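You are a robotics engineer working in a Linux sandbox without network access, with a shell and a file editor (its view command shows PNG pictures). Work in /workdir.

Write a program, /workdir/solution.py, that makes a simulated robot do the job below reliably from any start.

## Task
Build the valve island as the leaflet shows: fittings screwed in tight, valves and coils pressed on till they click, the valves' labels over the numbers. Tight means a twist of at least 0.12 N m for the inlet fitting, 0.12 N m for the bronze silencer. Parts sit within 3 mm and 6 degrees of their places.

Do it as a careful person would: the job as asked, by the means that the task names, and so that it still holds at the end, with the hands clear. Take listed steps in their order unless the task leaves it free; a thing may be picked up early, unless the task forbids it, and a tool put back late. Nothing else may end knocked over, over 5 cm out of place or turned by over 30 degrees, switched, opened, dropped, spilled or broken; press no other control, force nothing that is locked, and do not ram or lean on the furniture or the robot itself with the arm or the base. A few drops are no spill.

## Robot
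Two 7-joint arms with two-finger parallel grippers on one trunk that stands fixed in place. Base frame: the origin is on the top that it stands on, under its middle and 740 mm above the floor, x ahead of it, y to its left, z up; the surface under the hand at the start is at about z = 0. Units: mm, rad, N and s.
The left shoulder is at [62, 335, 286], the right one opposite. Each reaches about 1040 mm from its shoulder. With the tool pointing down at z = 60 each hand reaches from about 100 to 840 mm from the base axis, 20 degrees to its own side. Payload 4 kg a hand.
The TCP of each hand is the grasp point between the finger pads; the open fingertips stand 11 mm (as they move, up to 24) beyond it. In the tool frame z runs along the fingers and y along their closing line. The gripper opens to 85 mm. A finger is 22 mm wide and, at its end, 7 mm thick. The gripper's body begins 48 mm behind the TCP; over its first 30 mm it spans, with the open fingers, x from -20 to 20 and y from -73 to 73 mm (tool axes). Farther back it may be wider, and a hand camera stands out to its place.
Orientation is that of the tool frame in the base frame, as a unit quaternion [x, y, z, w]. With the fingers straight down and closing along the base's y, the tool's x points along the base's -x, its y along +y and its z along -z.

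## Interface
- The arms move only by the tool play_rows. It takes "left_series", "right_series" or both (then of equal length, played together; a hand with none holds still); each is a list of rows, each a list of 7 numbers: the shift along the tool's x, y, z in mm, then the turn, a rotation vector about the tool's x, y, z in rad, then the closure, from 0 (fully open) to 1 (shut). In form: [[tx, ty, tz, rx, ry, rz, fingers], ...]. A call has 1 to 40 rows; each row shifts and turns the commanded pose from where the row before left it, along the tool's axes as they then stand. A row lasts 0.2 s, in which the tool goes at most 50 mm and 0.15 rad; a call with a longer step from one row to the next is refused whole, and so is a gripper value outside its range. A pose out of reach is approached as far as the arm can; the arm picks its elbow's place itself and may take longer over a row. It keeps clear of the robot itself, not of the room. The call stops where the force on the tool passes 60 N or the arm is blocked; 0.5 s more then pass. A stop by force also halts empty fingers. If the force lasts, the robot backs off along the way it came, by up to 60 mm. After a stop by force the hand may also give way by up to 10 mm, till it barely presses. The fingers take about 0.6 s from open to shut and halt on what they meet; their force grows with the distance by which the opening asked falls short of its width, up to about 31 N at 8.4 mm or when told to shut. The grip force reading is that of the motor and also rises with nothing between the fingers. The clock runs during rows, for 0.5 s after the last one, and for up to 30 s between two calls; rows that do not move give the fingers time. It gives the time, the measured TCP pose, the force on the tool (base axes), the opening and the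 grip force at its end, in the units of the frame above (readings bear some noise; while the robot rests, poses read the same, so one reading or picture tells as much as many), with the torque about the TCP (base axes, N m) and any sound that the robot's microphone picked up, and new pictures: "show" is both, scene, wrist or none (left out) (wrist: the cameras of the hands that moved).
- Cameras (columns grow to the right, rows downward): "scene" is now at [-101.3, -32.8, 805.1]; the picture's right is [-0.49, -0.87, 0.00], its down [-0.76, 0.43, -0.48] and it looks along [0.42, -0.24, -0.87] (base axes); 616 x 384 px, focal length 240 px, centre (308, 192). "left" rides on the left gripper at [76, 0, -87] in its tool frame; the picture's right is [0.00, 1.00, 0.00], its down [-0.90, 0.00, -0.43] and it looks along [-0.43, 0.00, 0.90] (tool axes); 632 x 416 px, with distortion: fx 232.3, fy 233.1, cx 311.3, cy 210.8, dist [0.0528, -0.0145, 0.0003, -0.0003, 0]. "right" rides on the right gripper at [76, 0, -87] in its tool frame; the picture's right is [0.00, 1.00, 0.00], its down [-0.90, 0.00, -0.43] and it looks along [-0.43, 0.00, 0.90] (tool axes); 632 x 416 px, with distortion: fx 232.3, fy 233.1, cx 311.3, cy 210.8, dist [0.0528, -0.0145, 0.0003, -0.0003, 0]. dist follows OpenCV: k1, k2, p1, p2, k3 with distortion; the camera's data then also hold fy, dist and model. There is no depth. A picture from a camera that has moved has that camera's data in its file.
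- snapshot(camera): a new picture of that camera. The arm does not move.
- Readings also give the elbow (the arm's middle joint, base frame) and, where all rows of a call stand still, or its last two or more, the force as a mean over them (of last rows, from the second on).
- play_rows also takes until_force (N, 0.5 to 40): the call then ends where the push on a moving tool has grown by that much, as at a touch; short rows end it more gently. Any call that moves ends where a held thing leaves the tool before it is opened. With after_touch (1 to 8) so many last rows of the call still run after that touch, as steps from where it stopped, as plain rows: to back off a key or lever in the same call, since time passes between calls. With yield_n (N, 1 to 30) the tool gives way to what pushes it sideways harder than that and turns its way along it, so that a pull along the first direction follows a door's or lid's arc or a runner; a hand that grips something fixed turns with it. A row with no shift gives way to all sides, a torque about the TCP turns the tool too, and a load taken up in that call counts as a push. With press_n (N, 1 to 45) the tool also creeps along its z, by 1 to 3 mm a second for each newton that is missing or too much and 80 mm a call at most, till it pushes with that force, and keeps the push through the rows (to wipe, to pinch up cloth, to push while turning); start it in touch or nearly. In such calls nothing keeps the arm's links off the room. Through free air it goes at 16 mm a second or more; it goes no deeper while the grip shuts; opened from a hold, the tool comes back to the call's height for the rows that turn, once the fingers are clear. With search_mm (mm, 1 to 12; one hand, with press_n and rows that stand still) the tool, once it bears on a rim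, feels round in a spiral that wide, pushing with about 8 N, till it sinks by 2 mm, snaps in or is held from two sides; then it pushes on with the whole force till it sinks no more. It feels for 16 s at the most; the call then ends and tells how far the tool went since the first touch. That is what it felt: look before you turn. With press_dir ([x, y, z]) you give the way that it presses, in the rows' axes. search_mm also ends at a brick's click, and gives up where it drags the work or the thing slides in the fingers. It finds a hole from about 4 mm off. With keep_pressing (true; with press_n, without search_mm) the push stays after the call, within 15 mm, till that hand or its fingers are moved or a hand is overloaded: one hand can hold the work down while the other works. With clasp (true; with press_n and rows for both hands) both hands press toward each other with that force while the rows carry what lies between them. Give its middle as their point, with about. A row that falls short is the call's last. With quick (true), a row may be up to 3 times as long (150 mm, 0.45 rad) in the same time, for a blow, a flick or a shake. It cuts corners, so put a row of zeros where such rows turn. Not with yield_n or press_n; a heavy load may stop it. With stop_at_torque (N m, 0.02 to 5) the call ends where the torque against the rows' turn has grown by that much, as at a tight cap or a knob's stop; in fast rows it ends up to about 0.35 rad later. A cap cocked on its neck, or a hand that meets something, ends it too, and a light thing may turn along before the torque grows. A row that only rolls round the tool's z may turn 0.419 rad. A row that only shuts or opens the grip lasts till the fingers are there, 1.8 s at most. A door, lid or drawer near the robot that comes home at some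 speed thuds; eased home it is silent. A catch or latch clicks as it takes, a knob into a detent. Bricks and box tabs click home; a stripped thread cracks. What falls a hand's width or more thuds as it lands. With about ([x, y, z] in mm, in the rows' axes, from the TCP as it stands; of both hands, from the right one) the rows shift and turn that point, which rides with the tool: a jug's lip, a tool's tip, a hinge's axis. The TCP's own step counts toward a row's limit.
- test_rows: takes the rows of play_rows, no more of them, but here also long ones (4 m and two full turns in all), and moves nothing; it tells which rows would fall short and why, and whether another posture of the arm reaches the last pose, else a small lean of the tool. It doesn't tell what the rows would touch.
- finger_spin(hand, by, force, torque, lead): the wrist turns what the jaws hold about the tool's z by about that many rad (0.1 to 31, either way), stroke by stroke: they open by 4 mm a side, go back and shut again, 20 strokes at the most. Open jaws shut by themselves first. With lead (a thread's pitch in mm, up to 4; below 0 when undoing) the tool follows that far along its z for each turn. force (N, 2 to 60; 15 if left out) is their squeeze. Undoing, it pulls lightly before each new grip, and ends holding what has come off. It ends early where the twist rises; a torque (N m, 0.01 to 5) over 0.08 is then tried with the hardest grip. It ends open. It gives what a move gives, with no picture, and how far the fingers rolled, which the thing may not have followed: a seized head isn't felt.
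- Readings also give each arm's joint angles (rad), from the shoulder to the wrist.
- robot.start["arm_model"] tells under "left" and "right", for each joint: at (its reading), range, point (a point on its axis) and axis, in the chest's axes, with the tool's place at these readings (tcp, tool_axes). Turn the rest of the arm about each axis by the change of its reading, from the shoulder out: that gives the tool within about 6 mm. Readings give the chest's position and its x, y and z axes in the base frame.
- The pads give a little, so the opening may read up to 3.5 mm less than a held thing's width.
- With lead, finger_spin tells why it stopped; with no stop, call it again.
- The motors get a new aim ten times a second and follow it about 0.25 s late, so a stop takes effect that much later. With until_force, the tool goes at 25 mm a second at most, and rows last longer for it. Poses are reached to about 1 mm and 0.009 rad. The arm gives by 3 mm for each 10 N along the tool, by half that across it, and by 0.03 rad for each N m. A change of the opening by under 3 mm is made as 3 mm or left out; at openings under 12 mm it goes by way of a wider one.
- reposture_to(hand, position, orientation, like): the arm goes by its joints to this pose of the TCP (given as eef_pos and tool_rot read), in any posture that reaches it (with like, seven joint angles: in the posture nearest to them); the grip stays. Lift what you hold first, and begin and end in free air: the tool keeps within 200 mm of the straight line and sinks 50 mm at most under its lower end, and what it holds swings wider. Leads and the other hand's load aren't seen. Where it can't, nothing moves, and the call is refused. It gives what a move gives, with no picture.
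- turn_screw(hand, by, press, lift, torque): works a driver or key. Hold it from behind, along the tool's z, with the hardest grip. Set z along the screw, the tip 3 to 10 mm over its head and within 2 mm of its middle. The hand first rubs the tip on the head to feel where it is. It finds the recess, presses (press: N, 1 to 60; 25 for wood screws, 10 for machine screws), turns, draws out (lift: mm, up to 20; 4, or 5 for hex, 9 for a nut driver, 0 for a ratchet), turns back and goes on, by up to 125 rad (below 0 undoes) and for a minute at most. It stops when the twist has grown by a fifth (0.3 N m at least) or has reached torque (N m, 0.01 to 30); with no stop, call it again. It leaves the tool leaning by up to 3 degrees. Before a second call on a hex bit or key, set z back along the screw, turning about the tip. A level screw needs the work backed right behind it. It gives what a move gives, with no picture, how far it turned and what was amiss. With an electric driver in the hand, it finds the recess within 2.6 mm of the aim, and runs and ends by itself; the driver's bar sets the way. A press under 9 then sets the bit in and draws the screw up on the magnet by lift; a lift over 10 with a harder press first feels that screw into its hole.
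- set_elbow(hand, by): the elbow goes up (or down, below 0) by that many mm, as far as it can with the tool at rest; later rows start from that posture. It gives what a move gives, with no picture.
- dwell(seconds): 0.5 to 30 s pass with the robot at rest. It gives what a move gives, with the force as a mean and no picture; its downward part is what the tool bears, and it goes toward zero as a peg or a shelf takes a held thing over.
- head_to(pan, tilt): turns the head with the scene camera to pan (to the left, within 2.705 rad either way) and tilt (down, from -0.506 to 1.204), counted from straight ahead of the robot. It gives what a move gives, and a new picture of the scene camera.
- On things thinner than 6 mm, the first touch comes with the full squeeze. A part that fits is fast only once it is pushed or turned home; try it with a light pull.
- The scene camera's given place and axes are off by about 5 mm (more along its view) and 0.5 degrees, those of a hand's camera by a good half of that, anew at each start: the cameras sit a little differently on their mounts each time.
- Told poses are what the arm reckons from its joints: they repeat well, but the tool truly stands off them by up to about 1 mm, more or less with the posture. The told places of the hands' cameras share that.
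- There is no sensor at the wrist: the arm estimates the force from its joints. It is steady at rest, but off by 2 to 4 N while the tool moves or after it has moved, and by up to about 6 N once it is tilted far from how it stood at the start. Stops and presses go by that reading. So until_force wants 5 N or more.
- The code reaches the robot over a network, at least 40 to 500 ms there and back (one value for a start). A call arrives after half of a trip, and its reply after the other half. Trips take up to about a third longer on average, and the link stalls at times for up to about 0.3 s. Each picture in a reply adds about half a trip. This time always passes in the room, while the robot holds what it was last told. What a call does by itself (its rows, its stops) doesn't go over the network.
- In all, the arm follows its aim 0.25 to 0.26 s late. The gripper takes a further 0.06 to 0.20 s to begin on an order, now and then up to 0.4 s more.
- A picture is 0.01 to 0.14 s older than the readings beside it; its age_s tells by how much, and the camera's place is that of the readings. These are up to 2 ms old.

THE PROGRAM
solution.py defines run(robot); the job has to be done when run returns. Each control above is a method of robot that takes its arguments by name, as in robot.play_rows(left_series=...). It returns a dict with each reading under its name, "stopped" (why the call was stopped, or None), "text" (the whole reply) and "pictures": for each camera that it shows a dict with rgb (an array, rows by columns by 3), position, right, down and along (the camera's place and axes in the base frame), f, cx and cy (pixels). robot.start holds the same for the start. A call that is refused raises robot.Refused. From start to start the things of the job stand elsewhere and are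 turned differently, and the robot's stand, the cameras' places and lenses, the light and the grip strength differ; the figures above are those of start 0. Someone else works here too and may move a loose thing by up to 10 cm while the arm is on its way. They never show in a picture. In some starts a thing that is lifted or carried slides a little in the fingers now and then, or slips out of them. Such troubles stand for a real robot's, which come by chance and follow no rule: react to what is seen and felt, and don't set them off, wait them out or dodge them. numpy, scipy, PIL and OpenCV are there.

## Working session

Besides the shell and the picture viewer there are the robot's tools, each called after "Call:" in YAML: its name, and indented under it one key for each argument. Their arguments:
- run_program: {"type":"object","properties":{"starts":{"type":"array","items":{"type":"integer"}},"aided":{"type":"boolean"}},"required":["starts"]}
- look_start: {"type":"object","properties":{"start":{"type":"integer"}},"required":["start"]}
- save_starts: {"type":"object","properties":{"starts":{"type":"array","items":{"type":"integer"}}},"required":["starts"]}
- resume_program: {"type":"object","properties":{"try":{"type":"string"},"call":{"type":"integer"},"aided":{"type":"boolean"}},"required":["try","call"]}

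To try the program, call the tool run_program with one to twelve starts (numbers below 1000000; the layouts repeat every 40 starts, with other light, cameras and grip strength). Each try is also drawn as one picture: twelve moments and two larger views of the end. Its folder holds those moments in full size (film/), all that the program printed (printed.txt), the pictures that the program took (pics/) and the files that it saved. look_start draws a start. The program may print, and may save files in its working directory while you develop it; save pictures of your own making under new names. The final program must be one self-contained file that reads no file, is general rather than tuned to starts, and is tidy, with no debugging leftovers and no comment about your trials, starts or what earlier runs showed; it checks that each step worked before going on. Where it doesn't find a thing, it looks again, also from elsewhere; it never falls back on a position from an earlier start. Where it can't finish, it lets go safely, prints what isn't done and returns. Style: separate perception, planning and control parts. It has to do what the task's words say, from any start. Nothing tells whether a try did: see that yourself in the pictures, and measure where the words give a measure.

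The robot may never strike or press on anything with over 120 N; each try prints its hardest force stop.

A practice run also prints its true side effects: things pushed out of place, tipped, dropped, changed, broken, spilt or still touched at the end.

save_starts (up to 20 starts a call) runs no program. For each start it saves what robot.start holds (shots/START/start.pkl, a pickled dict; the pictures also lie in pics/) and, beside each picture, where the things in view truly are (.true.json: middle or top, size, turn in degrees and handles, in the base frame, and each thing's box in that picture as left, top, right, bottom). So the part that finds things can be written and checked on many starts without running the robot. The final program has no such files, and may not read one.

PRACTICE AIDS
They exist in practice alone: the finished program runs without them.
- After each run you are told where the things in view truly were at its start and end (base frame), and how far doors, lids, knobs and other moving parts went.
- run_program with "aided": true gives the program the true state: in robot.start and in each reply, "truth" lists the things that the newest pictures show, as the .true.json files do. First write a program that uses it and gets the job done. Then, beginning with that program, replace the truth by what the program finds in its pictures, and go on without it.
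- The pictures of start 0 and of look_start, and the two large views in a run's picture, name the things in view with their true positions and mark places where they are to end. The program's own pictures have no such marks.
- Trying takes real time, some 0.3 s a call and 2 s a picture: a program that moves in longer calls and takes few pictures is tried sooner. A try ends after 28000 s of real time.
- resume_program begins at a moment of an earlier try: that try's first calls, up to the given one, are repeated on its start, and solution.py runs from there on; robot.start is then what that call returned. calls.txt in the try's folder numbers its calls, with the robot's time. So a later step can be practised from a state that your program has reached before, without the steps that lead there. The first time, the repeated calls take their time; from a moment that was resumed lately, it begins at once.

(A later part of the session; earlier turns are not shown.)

```bash
cd /workdir; cat dev/p3*.py
```

```text
# ======================================================================================
# Perception
# ======================================================================================

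def cloud(paint, share, mean, spread, ties):
    """A cluster of a paint's colours (see View.colours), from its spreads and their correlations."""
    ab, av, bv = ties
    covariance = np.outer(spread, spread) * [[1, ab, av], [ab, 1, bv], [av, bv, 1]]
    return paint, share, mean, np.linalg.inv(np.linalg.cholesky(covariance))


PAINT_CLOUDS = [cloud(*row) for row in [
    ("mat", 3.86, (0.01, 0.0, 0.01), (0.02, 0.017, 0.065), (0.5, -0.1, 0.0)),
    ("mat", 0.14, (0.02, 0.01, -0.24), (0.023, 0.02, 0.13), (0.4, -0.1, 0.1)),
    ("mat", 0.05, (0.02, -0.01, -0.65), (0.03, 0.03, 0.25), (0.3, 0.0, 0.0)),
    ("pale", 1.1, (0.2, 0.08, 0.54), (0.027, 0.033, 0.242), (-0.5, -0.2, 0.5)),
    ("pale", 0.35, (0.1, -0.01, -0.3), (0.054, 0.04, 0.249), (0.4, 0.5, 0.6)),
    ("pale", 0.05, (0.32, -0.05, -0.04), (0.117, 0.127, 0.269), (-0.2, -0.2, 0.1)),
    ("dark", 0.53, (0.1, 0.06, -1.75), (0.094, 0.089, 0.275), (0.6, -0.5, -0.6)),
    ("dark", 0.47, (0.15, -0.14, -1.08), (0.12, 0.116, 0.389), (-0.6, -0.2, 0.4)),
    ("slate", 0.25, (0.19, 0.15, -0.6), (0.025, 0.025, 0.17), (0.2, 0.0, 0.0)),
    ("bronze", 0.53, (0.39, -0.38, 0.07), (0.07, 0.104, 0.324), (-0.8, -0.5, 0.7)),
    ("bronze", 0.47, (0.26, -0.34, -0.5), (0.086, 0.14, 0.231), (-0.6, 0.0, 0.2)),
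    ("red", 0.4, (1.07, 0.06, -0.13), (0.148, 0.048, 0.183), (-0.4, -0.3, 0.3)),
    ("red", 0.1, (0.89, -0.02, -0.89), (0.322, 0.052, 0.299), (-0.2, -0.4, 0.2)),
    ("blue", 0.44, (-0.16, 0.63, -0.05), (0.109, 0.081, 0.2), (-0.7, 0.3, -0.1)),
    ("blue", 0.16, (-0.21, 0.47, -0.62), (0.168, 0.203, 0.337), (-0.9, 0.4, -0.5)),
    ("yellow", 0.42, (0.4, -1.03, 0.21), (0.043, 0.259, 0.176), (-0.3, -0.1, 0.3)),
    ("yellow", 0.08, (0.34, -0.89, -0.6), (0.084, 0.391, 0.287), (-0.8, -0.3, 0.5)),
    ("green", 0.4, (-0.36, -0.22, -0.13), (0.119, 0.064, 0.156), (0.8, 0.3, 0.3)),
    ("green", 0.1, (-0.36, -0.26, -0.92), (0.198, 0.121, 0.298), (0.9, 0.6, 0.6)),
    ("orange", 0.41, (0.83, -0.46, 0.08), (0.065, 0.139, 0.167), (-0.7, -0.2, 0.3)),
    ("orange", 0.09, (0.74, -0.5, -0.79), (0.178, 0.231, 0.232), (-0.9, -0.3, 0.3)),
]]


def sample(image, pixels):
    """An image's values at fractional pixels, given in an array of any shape."""
    flat = np.asarray(pixels, np.float32).reshape(-1, 2)
    rows = np.zeros((len(flat) // 1024 + 1, 1024, 2), np.float32)
    rows.reshape(-1, 2)[:len(flat)] = flat
    values = cv2.remap(image, rows, None, cv2.INTER_LINEAR, borderMode=cv2.BORDER_REPLICATE)
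    return values.reshape(-1, *image.shape[2:])[:len(flat)].reshape(pixels.shape[:-1] + image.shape[2:])


class View:
    """A picture with its camera's pose and lens.

    robot and things list the shapes, each with its pose, that are known to block its sight.
    """

    def __init__(self, picture, camera, robot=(), things=(), known_mat=None):
        self.robot, self.things, self.known_mat = list(robot), list(things), known_mat
        self.rgb = np.asarray(picture["rgb"])[..., :3].astype(np.float32)
        self.camera, self.eye = camera, camera[:3, 3]
        self.focal = np.array([picture["f"], picture.get("fy", picture["f"])])
        self.centre = np.array([picture["cx"], picture["cy"]]) - 0.5
        self.lens = np.array(picture.get("dist", np.zeros(5)), float)
        self.size = np.array(self.rgb.shape[1::-1])
        self.tone = cv2.GaussianBlur(np.sqrt(self.rgb + 4), (0, 0), 0.6)

    def project(self, points):
        local = carry(inverse(self.camera), points)
        flat = np.clip(local[..., :2] / np.maximum(local[..., 2:], 1e-3), -1.7, 1.7)
        x, y = flat[..., 0], flat[..., 1]
        k1, k2, p1, p2, k3 = self.lens
        r2 = np.minimum(x * x + y * y, 3.2)
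        gain = 1 + r2 * (k1 + r2 * (k2 + r2 * k3))
        bent = np.stack([x * gain + 2 * p1 * x * y + p2 * (r2 + 2 * x * x),
                         y * gain + 2 * p2 * x * y + p1 * (r2 + 2 * y * y)], -1)
        return bent * self.focal + self.centre

    def scale(self, points):
        """Millimetres per pixel at these points."""
        return np.linalg.norm(np.asarray(points) - self.eye, axis=-1) / self.focal[0]

    def on_bench(self, points):
        """Where the lines of sight through these points meet the bench."""
        return self.eye + (points - self.eye) * self.eye[2] / np.maximum(self.eye[2] - points[..., 2:], 5)

    def frames(self, points, border=4):
        """Whether each point is in the picture."""
        pixels = self.project(points)
        return ((pixels > border) & (pixels < self.size - 1 - border)).all(-1)

    def shows(self, points, skip=None):
        """Whether each point is in the picture and behind no known thing."""
        seen, blockers = self.frames(points), [thing for thing in self.robot + self.things if thing[0] is not skip]
        if blockers:
            offsets = np.array([carry(T, shape.middle) for shape, T in blockers]) - self.eye
            aside = (offsets ** 2).sum(1) - np.maximum(unit(points - self.eye) @ offsets.T, 0) ** 2
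            near = seen[..., None] & (aside < [shape.radius ** 2 for shape, _ in blockers])
            for k in np.flatnonzero(near.reshape(-1, len(offsets)).any(0)):
                (shape, T), risk = blockers[k], near[..., k]
                seen[risk] &= ~shape.hides(carry(inverse(T), points[risk]), carry(inverse(T), self.eye), 0.4)
        return seen

    @cached_property
    def logs(self):
        """Per pixel, on a log scale: red to green, blue to green, brightness."""
        red, green, blue = np.log(cv2.GaussianBlur(self.rgb, (0, 0), 0.6) + 10).transpose(2, 0, 1)
        return np.dstack([red - green, blue - green, (red + green + blue) / 3])

    @cached_property
    def mat(self):
        """The mat's colour; at first sight, the greenest that fills a good part of the picture."""
        logs, mat = self.logs[::6, ::6].reshape(-1, 3), self.known_mat
        if mat is None:
            lit = logs[logs[:, 2] > np.percentile(logs[:, 2], 90) - 1.1]
            mat = np.median(lit[lit[:, 0] <= np.percentile(lit[:, 0], 20)], 0)
        alike = logs[(np.abs(logs - mat) < (0.06, 0.06, 0.7)).all(1)]
        return np.median(alike, 0) if len(alike) > 200 else mat

    @cached_property
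    def colours(self):
        """The logs against the mat's, with the unevenness of the light taken out."""
        colours = self.logs - self.mat
        coarse = colours[4::8, 4::8]
        on_mat = (np.abs(coarse) < (0.07, 0.07, 0.9)).all(2).astype(np.float32)
        light = cv2.GaussianBlur(on_mat * coarse[..., 2], (0, 0), 3) / (cv2.GaussianBlur(on_mat, (0, 0), 3) + 0.02)
        colours[..., 2] -= cv2.resize(light, tuple(self.size))
        return colours

    @cached_property
    def paints(self):
        """Per paint, a picture of how likely each pixel shows it."""
        odds = {}
        for paint, share, mean, inverse_spread in PAINT_CLOUDS:
            miss = cv2.transform(self.colours - np.float32(mean), np.float32(inverse_spread))
            cloud = np.float32(share * np.linalg.det(inverse_spread)) / (1 + (miss * miss).sum(2) / 6) ** 4.5
            odds[paint] = odds.get(paint, 0) + cloud
        total = sum(odds.values()) + np.float32(1e-4)
        return {paint: cloud / total for paint, cloud in odds.items()}


Edges = namedtuple("Edges", "index target normal weight")


def find_edges(view, shape, T, reach):
    """For each edge point that shows, the picture's edge within reach pixels across it."""
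    index = shape.edges_seen(carry(inverse(T), view.eye))
    index = index[view.shows(carry(T, shape.edge[index]), skip=shape)]
    pixels = view.project(carry(T, shape.edge[index]))
    along = view.project(carry(T, shape.edge[index] + 0.5 * shape.tangent[index])) - pixels
    along = unit(along)
    normal = along[:, ::-1] * (1, -1)
    steps = np.arange(-np.ceil(2 * reach) - 2, np.ceil(2 * reach) + 3) * 0.5
    lines = pixels[:, None] + steps[:, None] * normal[:, None]
    profile = sum(sample(view.tone, lines + side * along[:, None]) for side in (-0.8, 0, 0.8)) / 3
    slope = np.linalg.norm(profile[:, 2:] - profile[:, :-2], axis=2)
    before, at, after, steps = slope[:, :-2], slope[:, 1:-1], slope[:, 2:], steps[2:-2]
    worth = np.where((at >= before) & (at > after), at / (at + 0.6), 0) * np.exp(-(steps / reach) ** 2)
    best = np.arange(len(index)), worth.argmax(1)
    before, at, after = before[best], at[best], after[best]
    offset = steps[best[1]] + 0.25 * np.clip((after - before) / np.maximum(2 * at - before - after, 1e-6), -1, 1)
    weight = np.where(worth[best] > 0, at ** 2 / (at ** 2 + 0.45 ** 2), 0)
    return Edges(index, pixels + offset[:, None] * normal, normal, weight)


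def edge_misses(view, shape, T, edges):
    return ((view.project(carry(T, shape.edge[edges.index])) - edges.target) * edges.normal).sum(1)


def settle(misses, weight, values, spread, tolerance):
    """One robust Gauss-Newton step; spread is how far each value is expected from zero."""
    base = misses(values)
    slopes = np.column_stack([(misses(values + 0.01 * step) - base) / 0.01 for step in np.diag(spread)])
    weight = weight / (1 + (base / tolerance) ** 2) ** 2
    normal = slopes.T @ (slopes * weight[:, None]) + np.eye(len(spread))
    return values - spread * np.linalg.solve(normal, slopes.T @ (weight * base) + values / spread)


def refine(pieces, posed, spread, reaches):
    """The pose that best lays shapes' edges on the pictures'.

    A piece is a view, a shape and the shape's place in the frame that is sought; posed maps
    free values, each expected within its spread of zero, to that frame's pose.
    """
    values, spread = np.zeros(len(spread)), np.array(spread, float)
    for reach in reaches:
        found = [find_edges(view, shape, posed(values) @ place, reach) for view, shape, place in pieces]

        def misses(values):
            T = posed(values)
            return np.concatenate([edge_misses(view, shape, T @ place, edges)
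                                   for (view, shape, place), edges in zip(pieces, found)])

        values = settle(misses, np.concatenate([edges.weight for edges in found]), values, spread, reach / 2)
    return posed(values)


def refine_resting(view, shape, T, reaches, rolls=False):
    """Refines a pose by sliding and swivelling it on its support, and maybe by rolling it."""
    middle = carry(T, shape.middle)

    def posed(values):
        moved = shift(*(middle + (*values[:2], 0))) @ turn(Z, values[2]) @ shift(*-middle) @ T
        return moved @ turn(Z, values[3]) if rolls else moved

    return refine([(view, shape, np.eye(4))], posed, (4, 4, 0.1, 0.3)[:3 + rolls], reaches)


def edge_support(view, shape, T):
    """The share of the shape's visible edges that the picture bears out."""
    edges = find_edges(view, shape, T, 1.5)
    fit = edges.weight * np.exp(-(edge_misses(view, shape, T, edges) / 1.1) ** 2)
    return float(fit.mean()) if len(fit) else 0.0


def paint_agreement(view, shape, index, pixels):
    """How likely the pixels (one for each skin point, along the last axis) have one of that point's paints."""
    agreement = np.zeros(pixels.shape[:-1])
    for paints in set(shape.paint[index]):
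        own = shape.paint[index] == paints
        agreement[..., own] = sum(sample(view.paints[paint], pixels[..., own, :]) for paint in set(paints.split()))
    return agreement


class Sighting:
    """How well a picture bears out a part at a pose, each from 0 to 1.

    share is how much of it shows; paint and edge are how well its colours and edges agree;
    free is how much of what shows next to it, known things apart, is bare mat.
    """

    def __init__(self, view, kind, T):
        self.kind, self.pose, shape = kind, T, kind.shape
        eye, self.scale = carry(inverse(T), view.eye), view.scale(carry(T, shape.middle))
        index, weight = shape.skin_seen(eye)
        points = carry(T, shape.skin[index])
        shown = weight * view.shows(points, skip=shape)
        self.share = shown.sum() / max(weight.sum(), 1e-6)
        self.paint = shown @ paint_agreement(view, shape, index, view.project(points)) / max(shown.sum(), 1e-6)
        self.edge = edge_support(view, shape, T)
        around = view.on_bench(carry(T, shape.outline_seen(eye, 1.5 + 2.5 * self.scale)))
        mat = sample(view.paints["mat"], view.project(around[view.shows(around, skip=shape)]))
        self.free = (mat.sum() + 3) / (len(mat) + 4)
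        self.merit = self.paint ** 2 * self.edge * np.sqrt(self.free)
        self.credible = self.share > 0.5 and self.paint > 0.6 and self.edge > 0.27
        self.convincing = self.credible and self.share > 0.6 and self.free > 0.55 and self.merit > 0.18


def sight(view, kind, T):
    """Fits a resting part to the picture, starting from a pose near its true one."""
    reach = np.clip(3.0 / view.scale(T[:3, 3]), 2, 5)
    T = refine_resting(view, kind.shape, T, (reach, reach, 0.7 * reach, 1.5))
    rolls = kind.family == "fitting" and rest_of(T) == "lying"
    if kind.family == "fitting":
        T = max((T @ turn(Z, roll * DEG) for roll in range(0, 60, 10)),
                key=lambda rolled: edge_support(view, kind.shape, rolled))
    return Sighting(view, kind, refine_resting(view, kind.shape, T, (1.5, 1.2), rolls))


def best_sighting(view, kind, place):
    """The best way to see a part of this kind resting about this place, or None."""
    shape, trials = kind.shape, []
    slides = (ground((0, 0), 4, 1) * (4.0 if kind.family == "valve" else 2.5)).reshape(-1, 1, 3)
    for rest, resting in enumerate(kind.guises):
        is_round = kind.family != "valve" and rest_of(resting) != "lying"
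        for yaw in [0] if is_round else np.arange(24) * 15 * DEG:
            T = turn(Z, yaw) @ resting
            T = shift(*((place - carry(T, shape.middle)) * (1, 1, 0))) @ T
            eye = carry(inverse(T), view.eye)
            index, weight = (values[::1 + len(values) // 100] for values in shape.skin_seen(eye))
            inside = paint_agreement(view, shape, index, view.project(carry(T, shape.skin[index]) + slides))
            around = view.on_bench(carry(T, shape.outline_seen(eye, 5)[::4]))
            free = sample(view.paints["mat"], view.project(around + slides)).mean(1)
            scores = inside @ weight / weight.sum() * (0.6 + 0.4 * free)
            trials.append((scores.max(), rest, yaw, shift(*slides[scores.argmax(), 0]) @ T))
    trials.sort(key=lambda trial: -trial[0])
    chosen = []
    for score, rest, yaw, T in trials:
        fresh = all(rest != other[0] or abs(wrap(yaw - other[1])) > 20 * DEG for other in chosen)
        if fresh and score > max(0.35, 0.75 * trials[0][0]) and len(chosen) < 6:
            chosen.append((rest, yaw, T))
    best = best_of(sight(view, kind, T) for _, _, T in chosen)
    return polished(view, best) if best and best.credible else best


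def polished(view, seen):
    """The best fit from starts all round a sighting."""
    nudges = [shift(*(seen.kind.shape.radius / 9 * heading(angle * DEG))) for angle in range(0, 360, 60)]
    return best_of([seen] + [sight(view, seen.kind, nudge @ seen.pose) for nudge in nudges])


def best_of(sightings):
    return max(filter(None, sightings), key=lambda seen: seen.merit, default=None)


def seeds(view, kind, grid, pixels, allowed):
    """The middles of the patches with the kind's paints, in a grid of points that show at these pixels."""
    blur = (8.0 if kind.family == "valve" else 5.0) / np.linalg.norm(grid[0, 1] - grid[0, 0])
    shares = [cv2.GaussianBlur(sample(view.paints[paint], pixels) * allowed, (0, 0), blur) for paint in kind.paints]
    strength = sum(shares)
    mixed = np.min([cv2.GaussianBlur(share, (0, 0), blur) for share in shares], 0) > 0.025
    peaks = (strength >= cv2.dilate(strength, np.ones((7, 7)))) & (strength > 0.4) & mixed
    points, weights, middles = grid[strength > 0.25], strength[strength > 0.25], []
    for middle in grid[peaks][np.argsort(-strength[peaks])]:
        for _ in range(3):
            near = np.linalg.norm(points - middle, axis=1) < kind.shape.radius
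            middle = np.average(points[near], 0, weights[near])
        if all(np.linalg.norm(middle - other) > 8 for other in middles):
            middles.append(middle)
    return middles


def find_block(view, shape, centre, reach):
    """The likeliest pose of a long block of one paint within reach of a place, and its score (0 to 1)."""
    block, spacing = shape.solids[0], 5.0
    half = block.high.max(0)
    grid = ground(centre, reach + half[1], spacing, half[2])
    votes = (sample(view.paints[block.paint], view.project(grid)) - 0.5) * view.shows(grid, skip=shape)
    offsets, trials = ground((0, 0), spacing * (half[1] // spacing + 8), spacing), []
    for yaw in np.arange(-90, 90, 3) * DEG:
        outside = (np.abs(carry(turn(Z, -yaw), offsets)) - half)[..., :2].max(-1)
        inner, band = outside < 0, (outside >= 0) & (outside < 24)
        scores = cv2.filter2D(np.float32(votes), -1, inner / inner.sum() - band / band.sum(),
                              borderType=cv2.BORDER_CONSTANT)
        trials.append((shift(*grid.reshape(-1, 3)[scores.argmax(), :2]) @ turn(Z, yaw), float(scores.max())))
    return max(trials, key=lambda trial: trial[1])


def fit_block(view, shape, rough):
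    """The exact pose of a block, whichever way round it lies, and how well its edges agree."""
    starts = [rough @ shift(x, y) for x, y in product((-7, 0, 7), (-9, 0, 9))]
    near = max((refine_resting(view, shape, T, (5, 4, 3, 2)) for T in starts),
               key=lambda T: edge_support(view, shape, T))
    poses = [refine_resting(view, shape, near @ turn(Z, yaw), (4, 3, 2, 1.5, 1.2)) for yaw in (0, np.pi)]
    return max(((T, edge_support(view, shape, T)) for T in poses), key=lambda fit: fit[1])


def label_evidence(view, kind, T):
    """Above zero where the picture has a coloured valve's label at its -x end, below at the other."""
    plain, painted = (next(np.array(mean[:2]) for paint, _, mean, _ in PAINT_CLOUDS if paint == wanted)
                      for wanted in ("pale", kind.paints[0]))
    for end in (-1, 1):
        points = carry(T, [(41 * end, y, z) for y in range(-5, 6, 2) for z in range(14, 21, 2)])
        square = unit(view.eye - points.mean(0)) @ T[:3, 0] * end
        if 12 * square / view.scale(points[0]) > 4 and view.shows(points, skip=kind.shape).all():
            hue = sample(view.colours, view.project(points))[:, :2].mean(0)
            tint = (hue - plain) @ (painted - plain) / np.sum((painted - plain) ** 2)
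            return end * float(np.clip((tint - 0.45) / 0.2, -1, 1))
    return 0.0


def stem_evidence(view, kind, T):
    """Above zero where the picture has a valve's only stem at its +x end, below at the other."""
    eye, evidence = carry(inverse(T), view.eye), 0.0
    for end in (-1, 1):
        points = carry(T, [(STEM_X * end, 0, z) for z in range(30, 45, 2)])
        behind = view.on_bench(points)
        free = view.shows(behind, skip=kind.shape) & ~VALVE_BODY.hides(carry(inverse(T), behind), eye, 2)
        pixels = view.project(points[free])
        evidence += end * (sample(view.paints["pale"], pixels) - sample(view.paints["mat"], pixels)).sum() / 6
    return float(evidence)


class HandCamera:
    """A hand's camera, whose true place on the hand is learnt from how it sees the open pads."""

    def __init__(self):
        self.place, self.pad_views, self.mat = HAND_CAMERA, [], None

    def learn(self, picture, width):
        if width < FULL_OPENING - 2 or len(self.pad_views) >= 5:
            return
        self.pad_views.append((View(picture, np.eye(4)), pads(width), np.eye(4)))

        def fitted(start, views, reaches):
            return inverse(refine(views, lambda values: inverse(start @ twist(values)),
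                                  (3, 3, 3, 0.005, 0.005, 0.005), reaches))

        def support(place):
            return sum(edge_support(view, shape, inverse(place)) for view, shape, _ in self.pad_views)

        starts = [HAND_CAMERA @ shift(*offset) for offset in product((-4, 0, 4), (-4, 0, 4), (-8, -3, 3, 8))]
        places = [fitted(start, self.pad_views[-1:], (8, 5, 3, 2)) for start in starts[:36 * (len(self.pad_views) < 3)]]
        best = max(places + [self.place], key=support)
        self.place = fitted(pose(HAND_CAMERA[:3, :3], best[:3, 3]), self.pad_views, (4, 3, 2, 1.5, 1.2, 1.2))


def told_camera(picture):
    return aim(picture["along"], picture["right"], picture["position"])
```

```bash
cd /workdir; cat dev/p4*.py
```

```text
# --- The bench as it is known ---------------------------------------------------------

CELL, MAP_CORNER, MAP_SIZE = 10.0, np.array([-400.0, -1100.0]), (140, 220)
CELLS = np.dstack([(np.indices(MAP_SIZE).transpose(1, 2, 0) + 0.5) * CELL + MAP_CORNER, np.zeros(MAP_SIZE)])
LEVELS, TALL = (25, 50, 80, 120, 170, 230), 290.0
SHARP = 1.75


def map_values(heights, points):
    """What a map of the bench, of any fineness, holds under these points."""
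    cell = np.float32(CELL * MAP_SIZE[0] / len(heights))
    rows, columns = (np.clip((points[..., k] - MAP_CORNER[k]) / cell, 0, heights.shape[k] - 1).astype(int)
                     for k in (0, 1))
    return heights[rows, columns]


def draw_heights(heights, things):
    """Raises a map of the bench to the tops of these things."""
    cell = CELL * MAP_SIZE[0] / len(heights)
    pieces = [carry(T, np.vstack([solid.low, solid.high])) for shape, T in things for solid in shape.solids]
    drawn = np.zeros_like(heights)
    for corners in sorted(pieces, key=lambda corners: corners[:, 2].max()):
        outline = np.int32(16 * ((corners[:, :2] - MAP_CORNER) / cell - 0.5))[:, ::-1]
        cv2.fillConvexPoly(drawn, cv2.convexHull(outline.copy()), float(corners[:, 2].max()), shift=4)
    return np.maximum(heights, drawn)


def widened(heights, cells):
    return cv2.dilate(heights, cv2.getStructuringElement(cv2.MORPH_ELLIPSE, (2 * cells + 1,) * 2))


def footprint(things, cells):
    """The cells under these things and within so many cells of them."""
    return widened(draw_heights(np.zeros(MAP_SIZE, np.float32), things), cells) > 0


def patches(mask, cells):
    """The parts of a map that are at least so many cells across."""
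    core = cv2.erode(np.uint8(mask), np.ones((cells, cells)), anchor=(0, 0))
    return cv2.dilate(core, np.ones((cells, cells)), anchor=(cells - 1, cells - 1)) > 0


def around(place, reach):
    return np.linalg.norm((CELLS - place)[..., :2], axis=-1) < reach


def shaded(heights, eye, points):
    """Whether anything in a map of heights may stand between the eye and each point."""
    shares = np.linspace(0, 1, 40)[:, None, None] * min(1, TALL / eye[2])
    way = points + shares * (eye - points)
    return (way[..., 2] < map_values(heights, way)).any(0)


class Part:
    """A part as last seen. label is the evidence that its pose has the label at the right end."""

    def __init__(self, seen):
        self.kind, self.pose, self.scale, self.merit = seen.kind, seen.pose, seen.scale, seen.merit
        self.label = 0.0 if self.kind.stems else np.inf
        self.seat, self.hand, self.grasp = None, None, None
        self.failures, self.label_looks = Counter(), 0

    @property
    def middle(self):
        return carry(self.pose, self.kind.shape.middle)

    def read_label(self, view):
        """Adds what the picture tells of a valve's ends; returns whether the pose had to be turned round."""
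        if self.kind.stems:
            evidence = label_evidence if len(self.kind.stems) == 2 else stem_evidence
            self.label = min(self.label, 1.5) + evidence(view, self.kind, self.pose)
        if self.label >= 0:
            return False
        self.pose, self.label = self.pose @ turn(Z, np.pi), -self.label
        return True

    def overlaps(self, kind, T):
        corners = carry(inverse(self.pose) @ T, np.vstack([kind.shape.skin, kind.shape.middle]))
        return np.mean(self.kind.shape.depth(corners) < 1.0) > 0.1


class Bench:
    """The manifold, the rack and the parts, and maps of the rest.

    For each cell, ceiling is how high anything there may stand, bare whether the mat showed
    there at the last look, seen whether any look is still good, and sharpness that look's mm per pixel.
    """

    def __init__(self, robot_body):
        self.robot_body = robot_body
        self.manifold, self.rack, self.parts = None, None, []
        self.ceiling = np.float32(TALL * (CELLS[..., 0] > 0))
        self.bare, self.seen = np.zeros(MAP_SIZE, bool), CELLS[..., 0] < 0
        self.sharpness = np.full(MAP_SIZE, np.inf)

    def fixtures(self):
        return [(shape, T) for shape, T in ((MANIFOLD, self.manifold), (RACK, self.rack)) if T is not None]

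    def things(self, without=None):
        return self.fixtures() + [(part.kind.shape, part.pose) for part in self.parts if part is not without]

    def loose(self, kind=None):
        return [part for part in self.parts if not (part.seat or part.hand) and kind in (None, part.kind)]

    def unsure(self):
        return [part for part in self.loose() if part.merit < 0.25]

    def held(self):
        return next((part for part in self.parts if part.hand), None)

    def missing(self):
        return list(NEEDED - Counter(part.kind for part in self.parts))

    def is_filled(self, seat):
        return any(part.seat is seat for part in self.parts)

    def rack_places(self):
        """Where a fitting stands in each hole of the rack."""
        return [] if self.rack is None else [self.rack @ shift(*hole, RACK_TOP - THREAD) for hole in RACK_HOLES]

    def clutter(self):
        """The heights of the big things that have no part in the job."""
        rest = np.where(footprint(self.things() + self.robot_body, 1), np.float32(0), self.ceiling)
        levels = [np.float32(level * patches(rest >= level, 6)) for level in (*LEVELS, TALL)]
        return np.minimum(rest, widened(np.max(levels, 0), 2))

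    def searched_area(self):
        """Where loose parts may lie: round the manifold, on the mat or not seen yet."""
        mat = cv2.morphologyEx(np.uint8(self.bare), cv2.MORPH_CLOSE, np.ones((9, 9))) > 0
        near = (np.abs(carry(inverse(self.manifold), CELLS)[..., :2]) < (480, 620)).all(-1)
        return near & (mat & (self.clutter() == 0) | ~self.seen) & ~footprint(self.robot_body, 1)

    def strays(self):
        """Where something small lies that is not yet known."""
        if self.manifold is None:
            return np.zeros(MAP_SIZE, bool)
        unknown = (self.ceiling > 0) & self.searched_area() & ~footprint(self.things() + self.robot_body, 2)
        return patches(unknown, 2)

    def sighted_strays(self):
        return self.strays() & self.seen

    def unexplained(self):
        return self.strays() | patches(self.searched_area() & ~self.seen, 2)

    def obstacles(self):
        """The heights of all that is not a known thing."""
        return np.maximum(self.clutter(), np.minimum(self.ceiling, 50) * self.strays())

    def carve(self, view):
        """Updates the maps. Where the mat shows behind a point, nothing stands as high as that point."""
        clear, covered = (change(view.paints["mat"], np.ones((3, 3))) for change in (cv2.erode, cv2.dilate))

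        def shown(points):
            steep = unit(view.eye - points)[..., 2] > 0.25
            steep[steep] = view.shows(view.on_bench(points[steep]))
            return steep

        showing, pixels = shown(CELLS), view.project(CELLS)
        bare = showing & (sample(clear, pixels) > 0.6)
        new = showing & self.bare & (sample(covered, pixels) < 0.15) & (view.scale(CELLS) < 4)
        new[new] = ~shaded(widened(self.clutter(), 1), view.eye, CELLS[new])
        self.bare, self.seen = (self.bare | bare) & ~new, self.seen | showing
        self.ceiling[new], self.ceiling[bare] = TALL, 0
        for level in LEVELS:
            higher = self.ceiling > level
            points = CELLS[higher] + level * Z
            free = (sample(clear, view.project(points)) > 0.6) & shown(points)
            self.ceiling[higher] = np.where(free, level, self.ceiling[higher])

    def absorb(self, view):
        """Learns from a hand's picture; returns the loose parts that it bears out."""
        view.things = self.things()
        if self.rack is None:
            self.find_rack(view)
        confirmed, doubted = self.recheck(view)
        view.things = self.fixtures() + [(part.kind.shape, part.pose) for part in self.parts if part not in doubted]
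        self.carve(view)
        confirmed += self.discover(view, doubted)
        view.things = self.things()
        for part in confirmed:
            part.read_label(view)
        near = (view.scale(CELLS) < SHARP) & view.frames(CELLS, 20)
        near[near] = view.shows(CELLS[near])
        self.sharpness[near] = np.minimum(self.sharpness[near], view.scale(CELLS[near]))
        return confirmed

    def find_rack(self, view):
        rough, score = find_block(view, RACK, view.eye, 300)
        if score > 0.7 and view.scale(rough[:3, 3]) < SHARP:
            T, support = fit_block(view, RACK, rough)
            self.rack = T if support > 0.52 else None

    def recheck(self, view):
        """Sorts the loose parts that should show into those that do and those in doubt."""
        confirmed, doubted = [], []
        for part in self.loose():
            if view.scale(part.middle) > SHARP or not view.frames(part.middle, 12):
                continue
            seen = Sighting(view, part.kind, part.pose)
            better = seen.scale < 1.1 * part.scale
            if seen.share > 0.5 and (better or not seen.credible):
                seen = sight(view, part.kind, part.pose)
            if seen.credible and better:
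                seen = polished(view, seen) if seen.merit < 0.45 else seen
                part.pose, part.scale, part.merit = seen.pose, seen.scale, seen.merit
            if seen.credible:
                confirmed.append(part)
            elif seen.share > 0.7 and seen.paint < 0.3:
                self.forget(part)
            elif seen.share > 0.7:
                doubted.append(part)
        return confirmed, doubted

    def forget(self, part):
        """Drops a part that is no longer where it was; the bench round it wants a new look."""
        self.parts = [other for other in self.parts if other is not part]
        region = around(part.middle, 150) & self.searched_area()
        self.sharpness[region], self.seen[region] = np.inf, False

    def lift(self, part):
        """Notes that the place where a part lay is free."""
        self.ceiling[footprint([(part.kind.shape, part.pose)], 2) & (self.clutter() == 0)] = 0

    def discover(self, view, doubted):
        """Looks for the parts that are missing or unsure, and drops the entries that they replace."""
        unsure = doubted + self.unsure()
        known = [part for part in self.parts if part not in unsure and not part.hand]
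        kinds = [kind for kind in NEEDED if kind in self.missing() + [part.kind for part in unsure]]
        if not kinds:
            return []
        view.things = self.fixtures() + [(part.kind.shape, part.pose) for part in self.parts if part not in unsure]
        taken = draw_heights(np.zeros(np.multiply(MAP_SIZE, 2), np.float32),
                             self.fixtures() + [(part.kind.shape, part.pose) for part in known])
        grid = ground(view.eye, 360, 3, 14)
        allowed = ((view.scale(grid) < SHARP) & (map_values(taken, grid) == 0)
                   & map_values(self.searched_area(), grid))
        allowed[allowed] = view.shows(grid[allowed]) & ~shaded(self.clutter(), view.eye, grid[allowed])
        pixels = view.project(grid)
        sightings = [best_sighting(view, kind, seed) for kind in kinds
                     for seed in seeds(view, kind, grid, pixels, allowed)[:NEEDED[kind] + 2]]
        sightings += [sight(view, kind, place) for kind, place in product(kinds, self.rack_places())
                      if kind.family == "fitting" and view.scale(place[:3, 3]) < SHARP and view.frames(place[:3, 3])]
        found = []
        for seen in sorted((seen for seen in sightings if seen and seen.convincing), key=lambda seen: -seen.merit):
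            rivals = [part for part in self.parts if not part.hand and part.overlaps(seen.kind, seen.pose)
                      or part.kind is seen.kind and NEEDED[seen.kind] == 1]
            if all(part in doubted or part in unsure and part.merit < seen.merit for part in rivals):
                found.append(Part(seen))
                found[-1].failures = sum((part.failures for part in rivals), Counter())
                self.parts = [part for part in self.parts if part not in rivals] + found[-1:]
        return found


def locate_seat(view, bench, shape):
    """The pose of the manifold or the rack as this picture has it, so that the hand's own errors cancel."""
    T = bench.manifold if shape is MANIFOLD else bench.rack
    pieces = [(view, shape, np.eye(4))]
    pieces += [(view, part.kind.shape, part.seat.place) for part in bench.parts
               if shape is MANIFOLD and part.seat and part.kind.family == "valve"]
    return refine(pieces, lambda values: T @ twist((*values[:2], 0, 0, 0, values[2])),
                  (1.5, 1.5, 0.005), (4, 3, 2, 1.5))


def locate_in_hand(view, kind, tool, held):
    """Where a part is in the tool's frame now, if it has slid or tipped between the pads from where it was held.

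    One picture tells little of its distance and its tilt, so a shift is put down to a slide
    along the fingers, and a slight tilt is left out.
    """
    middle = carry(held, kind.shape.middle)

    def slid(values):
        return shift(*middle) @ twist(values) @ shift(*-middle) @ held

    def fitted(start):
        spread = (2.5, 0.3, 2.5, 0.01, 0.06, 0.01)
        return Sighting(view, kind, refine([(view, kind.shape, np.eye(4))], lambda values: tool @ slid(start + values),
                                           spread, (6, 4, 3, 2, 1.5, 1.2)))

    seen = fitted(np.zeros(6))
    if seen.edge < 0.55:
        other = best_of(fitted(np.array([x, 0, z, 0, tip * DEG, 0]))
                        for x, z, tip in product((-5, 0, 5), (0, 5), (-10, 0, 10)))
        seen = other if other.merit > 1.15 * seen.merit else seen
    moved = inverse(tool) @ seen.pose @ inverse(held)
    offset, tip = carry(moved, middle) - middle, rotation_between(np.eye(4), moved)[1]
    across = unit(np.cross(middle - HAND_CAMERA[:3, 3], Y))
    likely = across * (1, 0, 5)
    offset = likely * (offset @ across) / (likely @ across)
    return slid((*offset, 0, tip if abs(tip) > 5 * DEG else 0, 0))
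```

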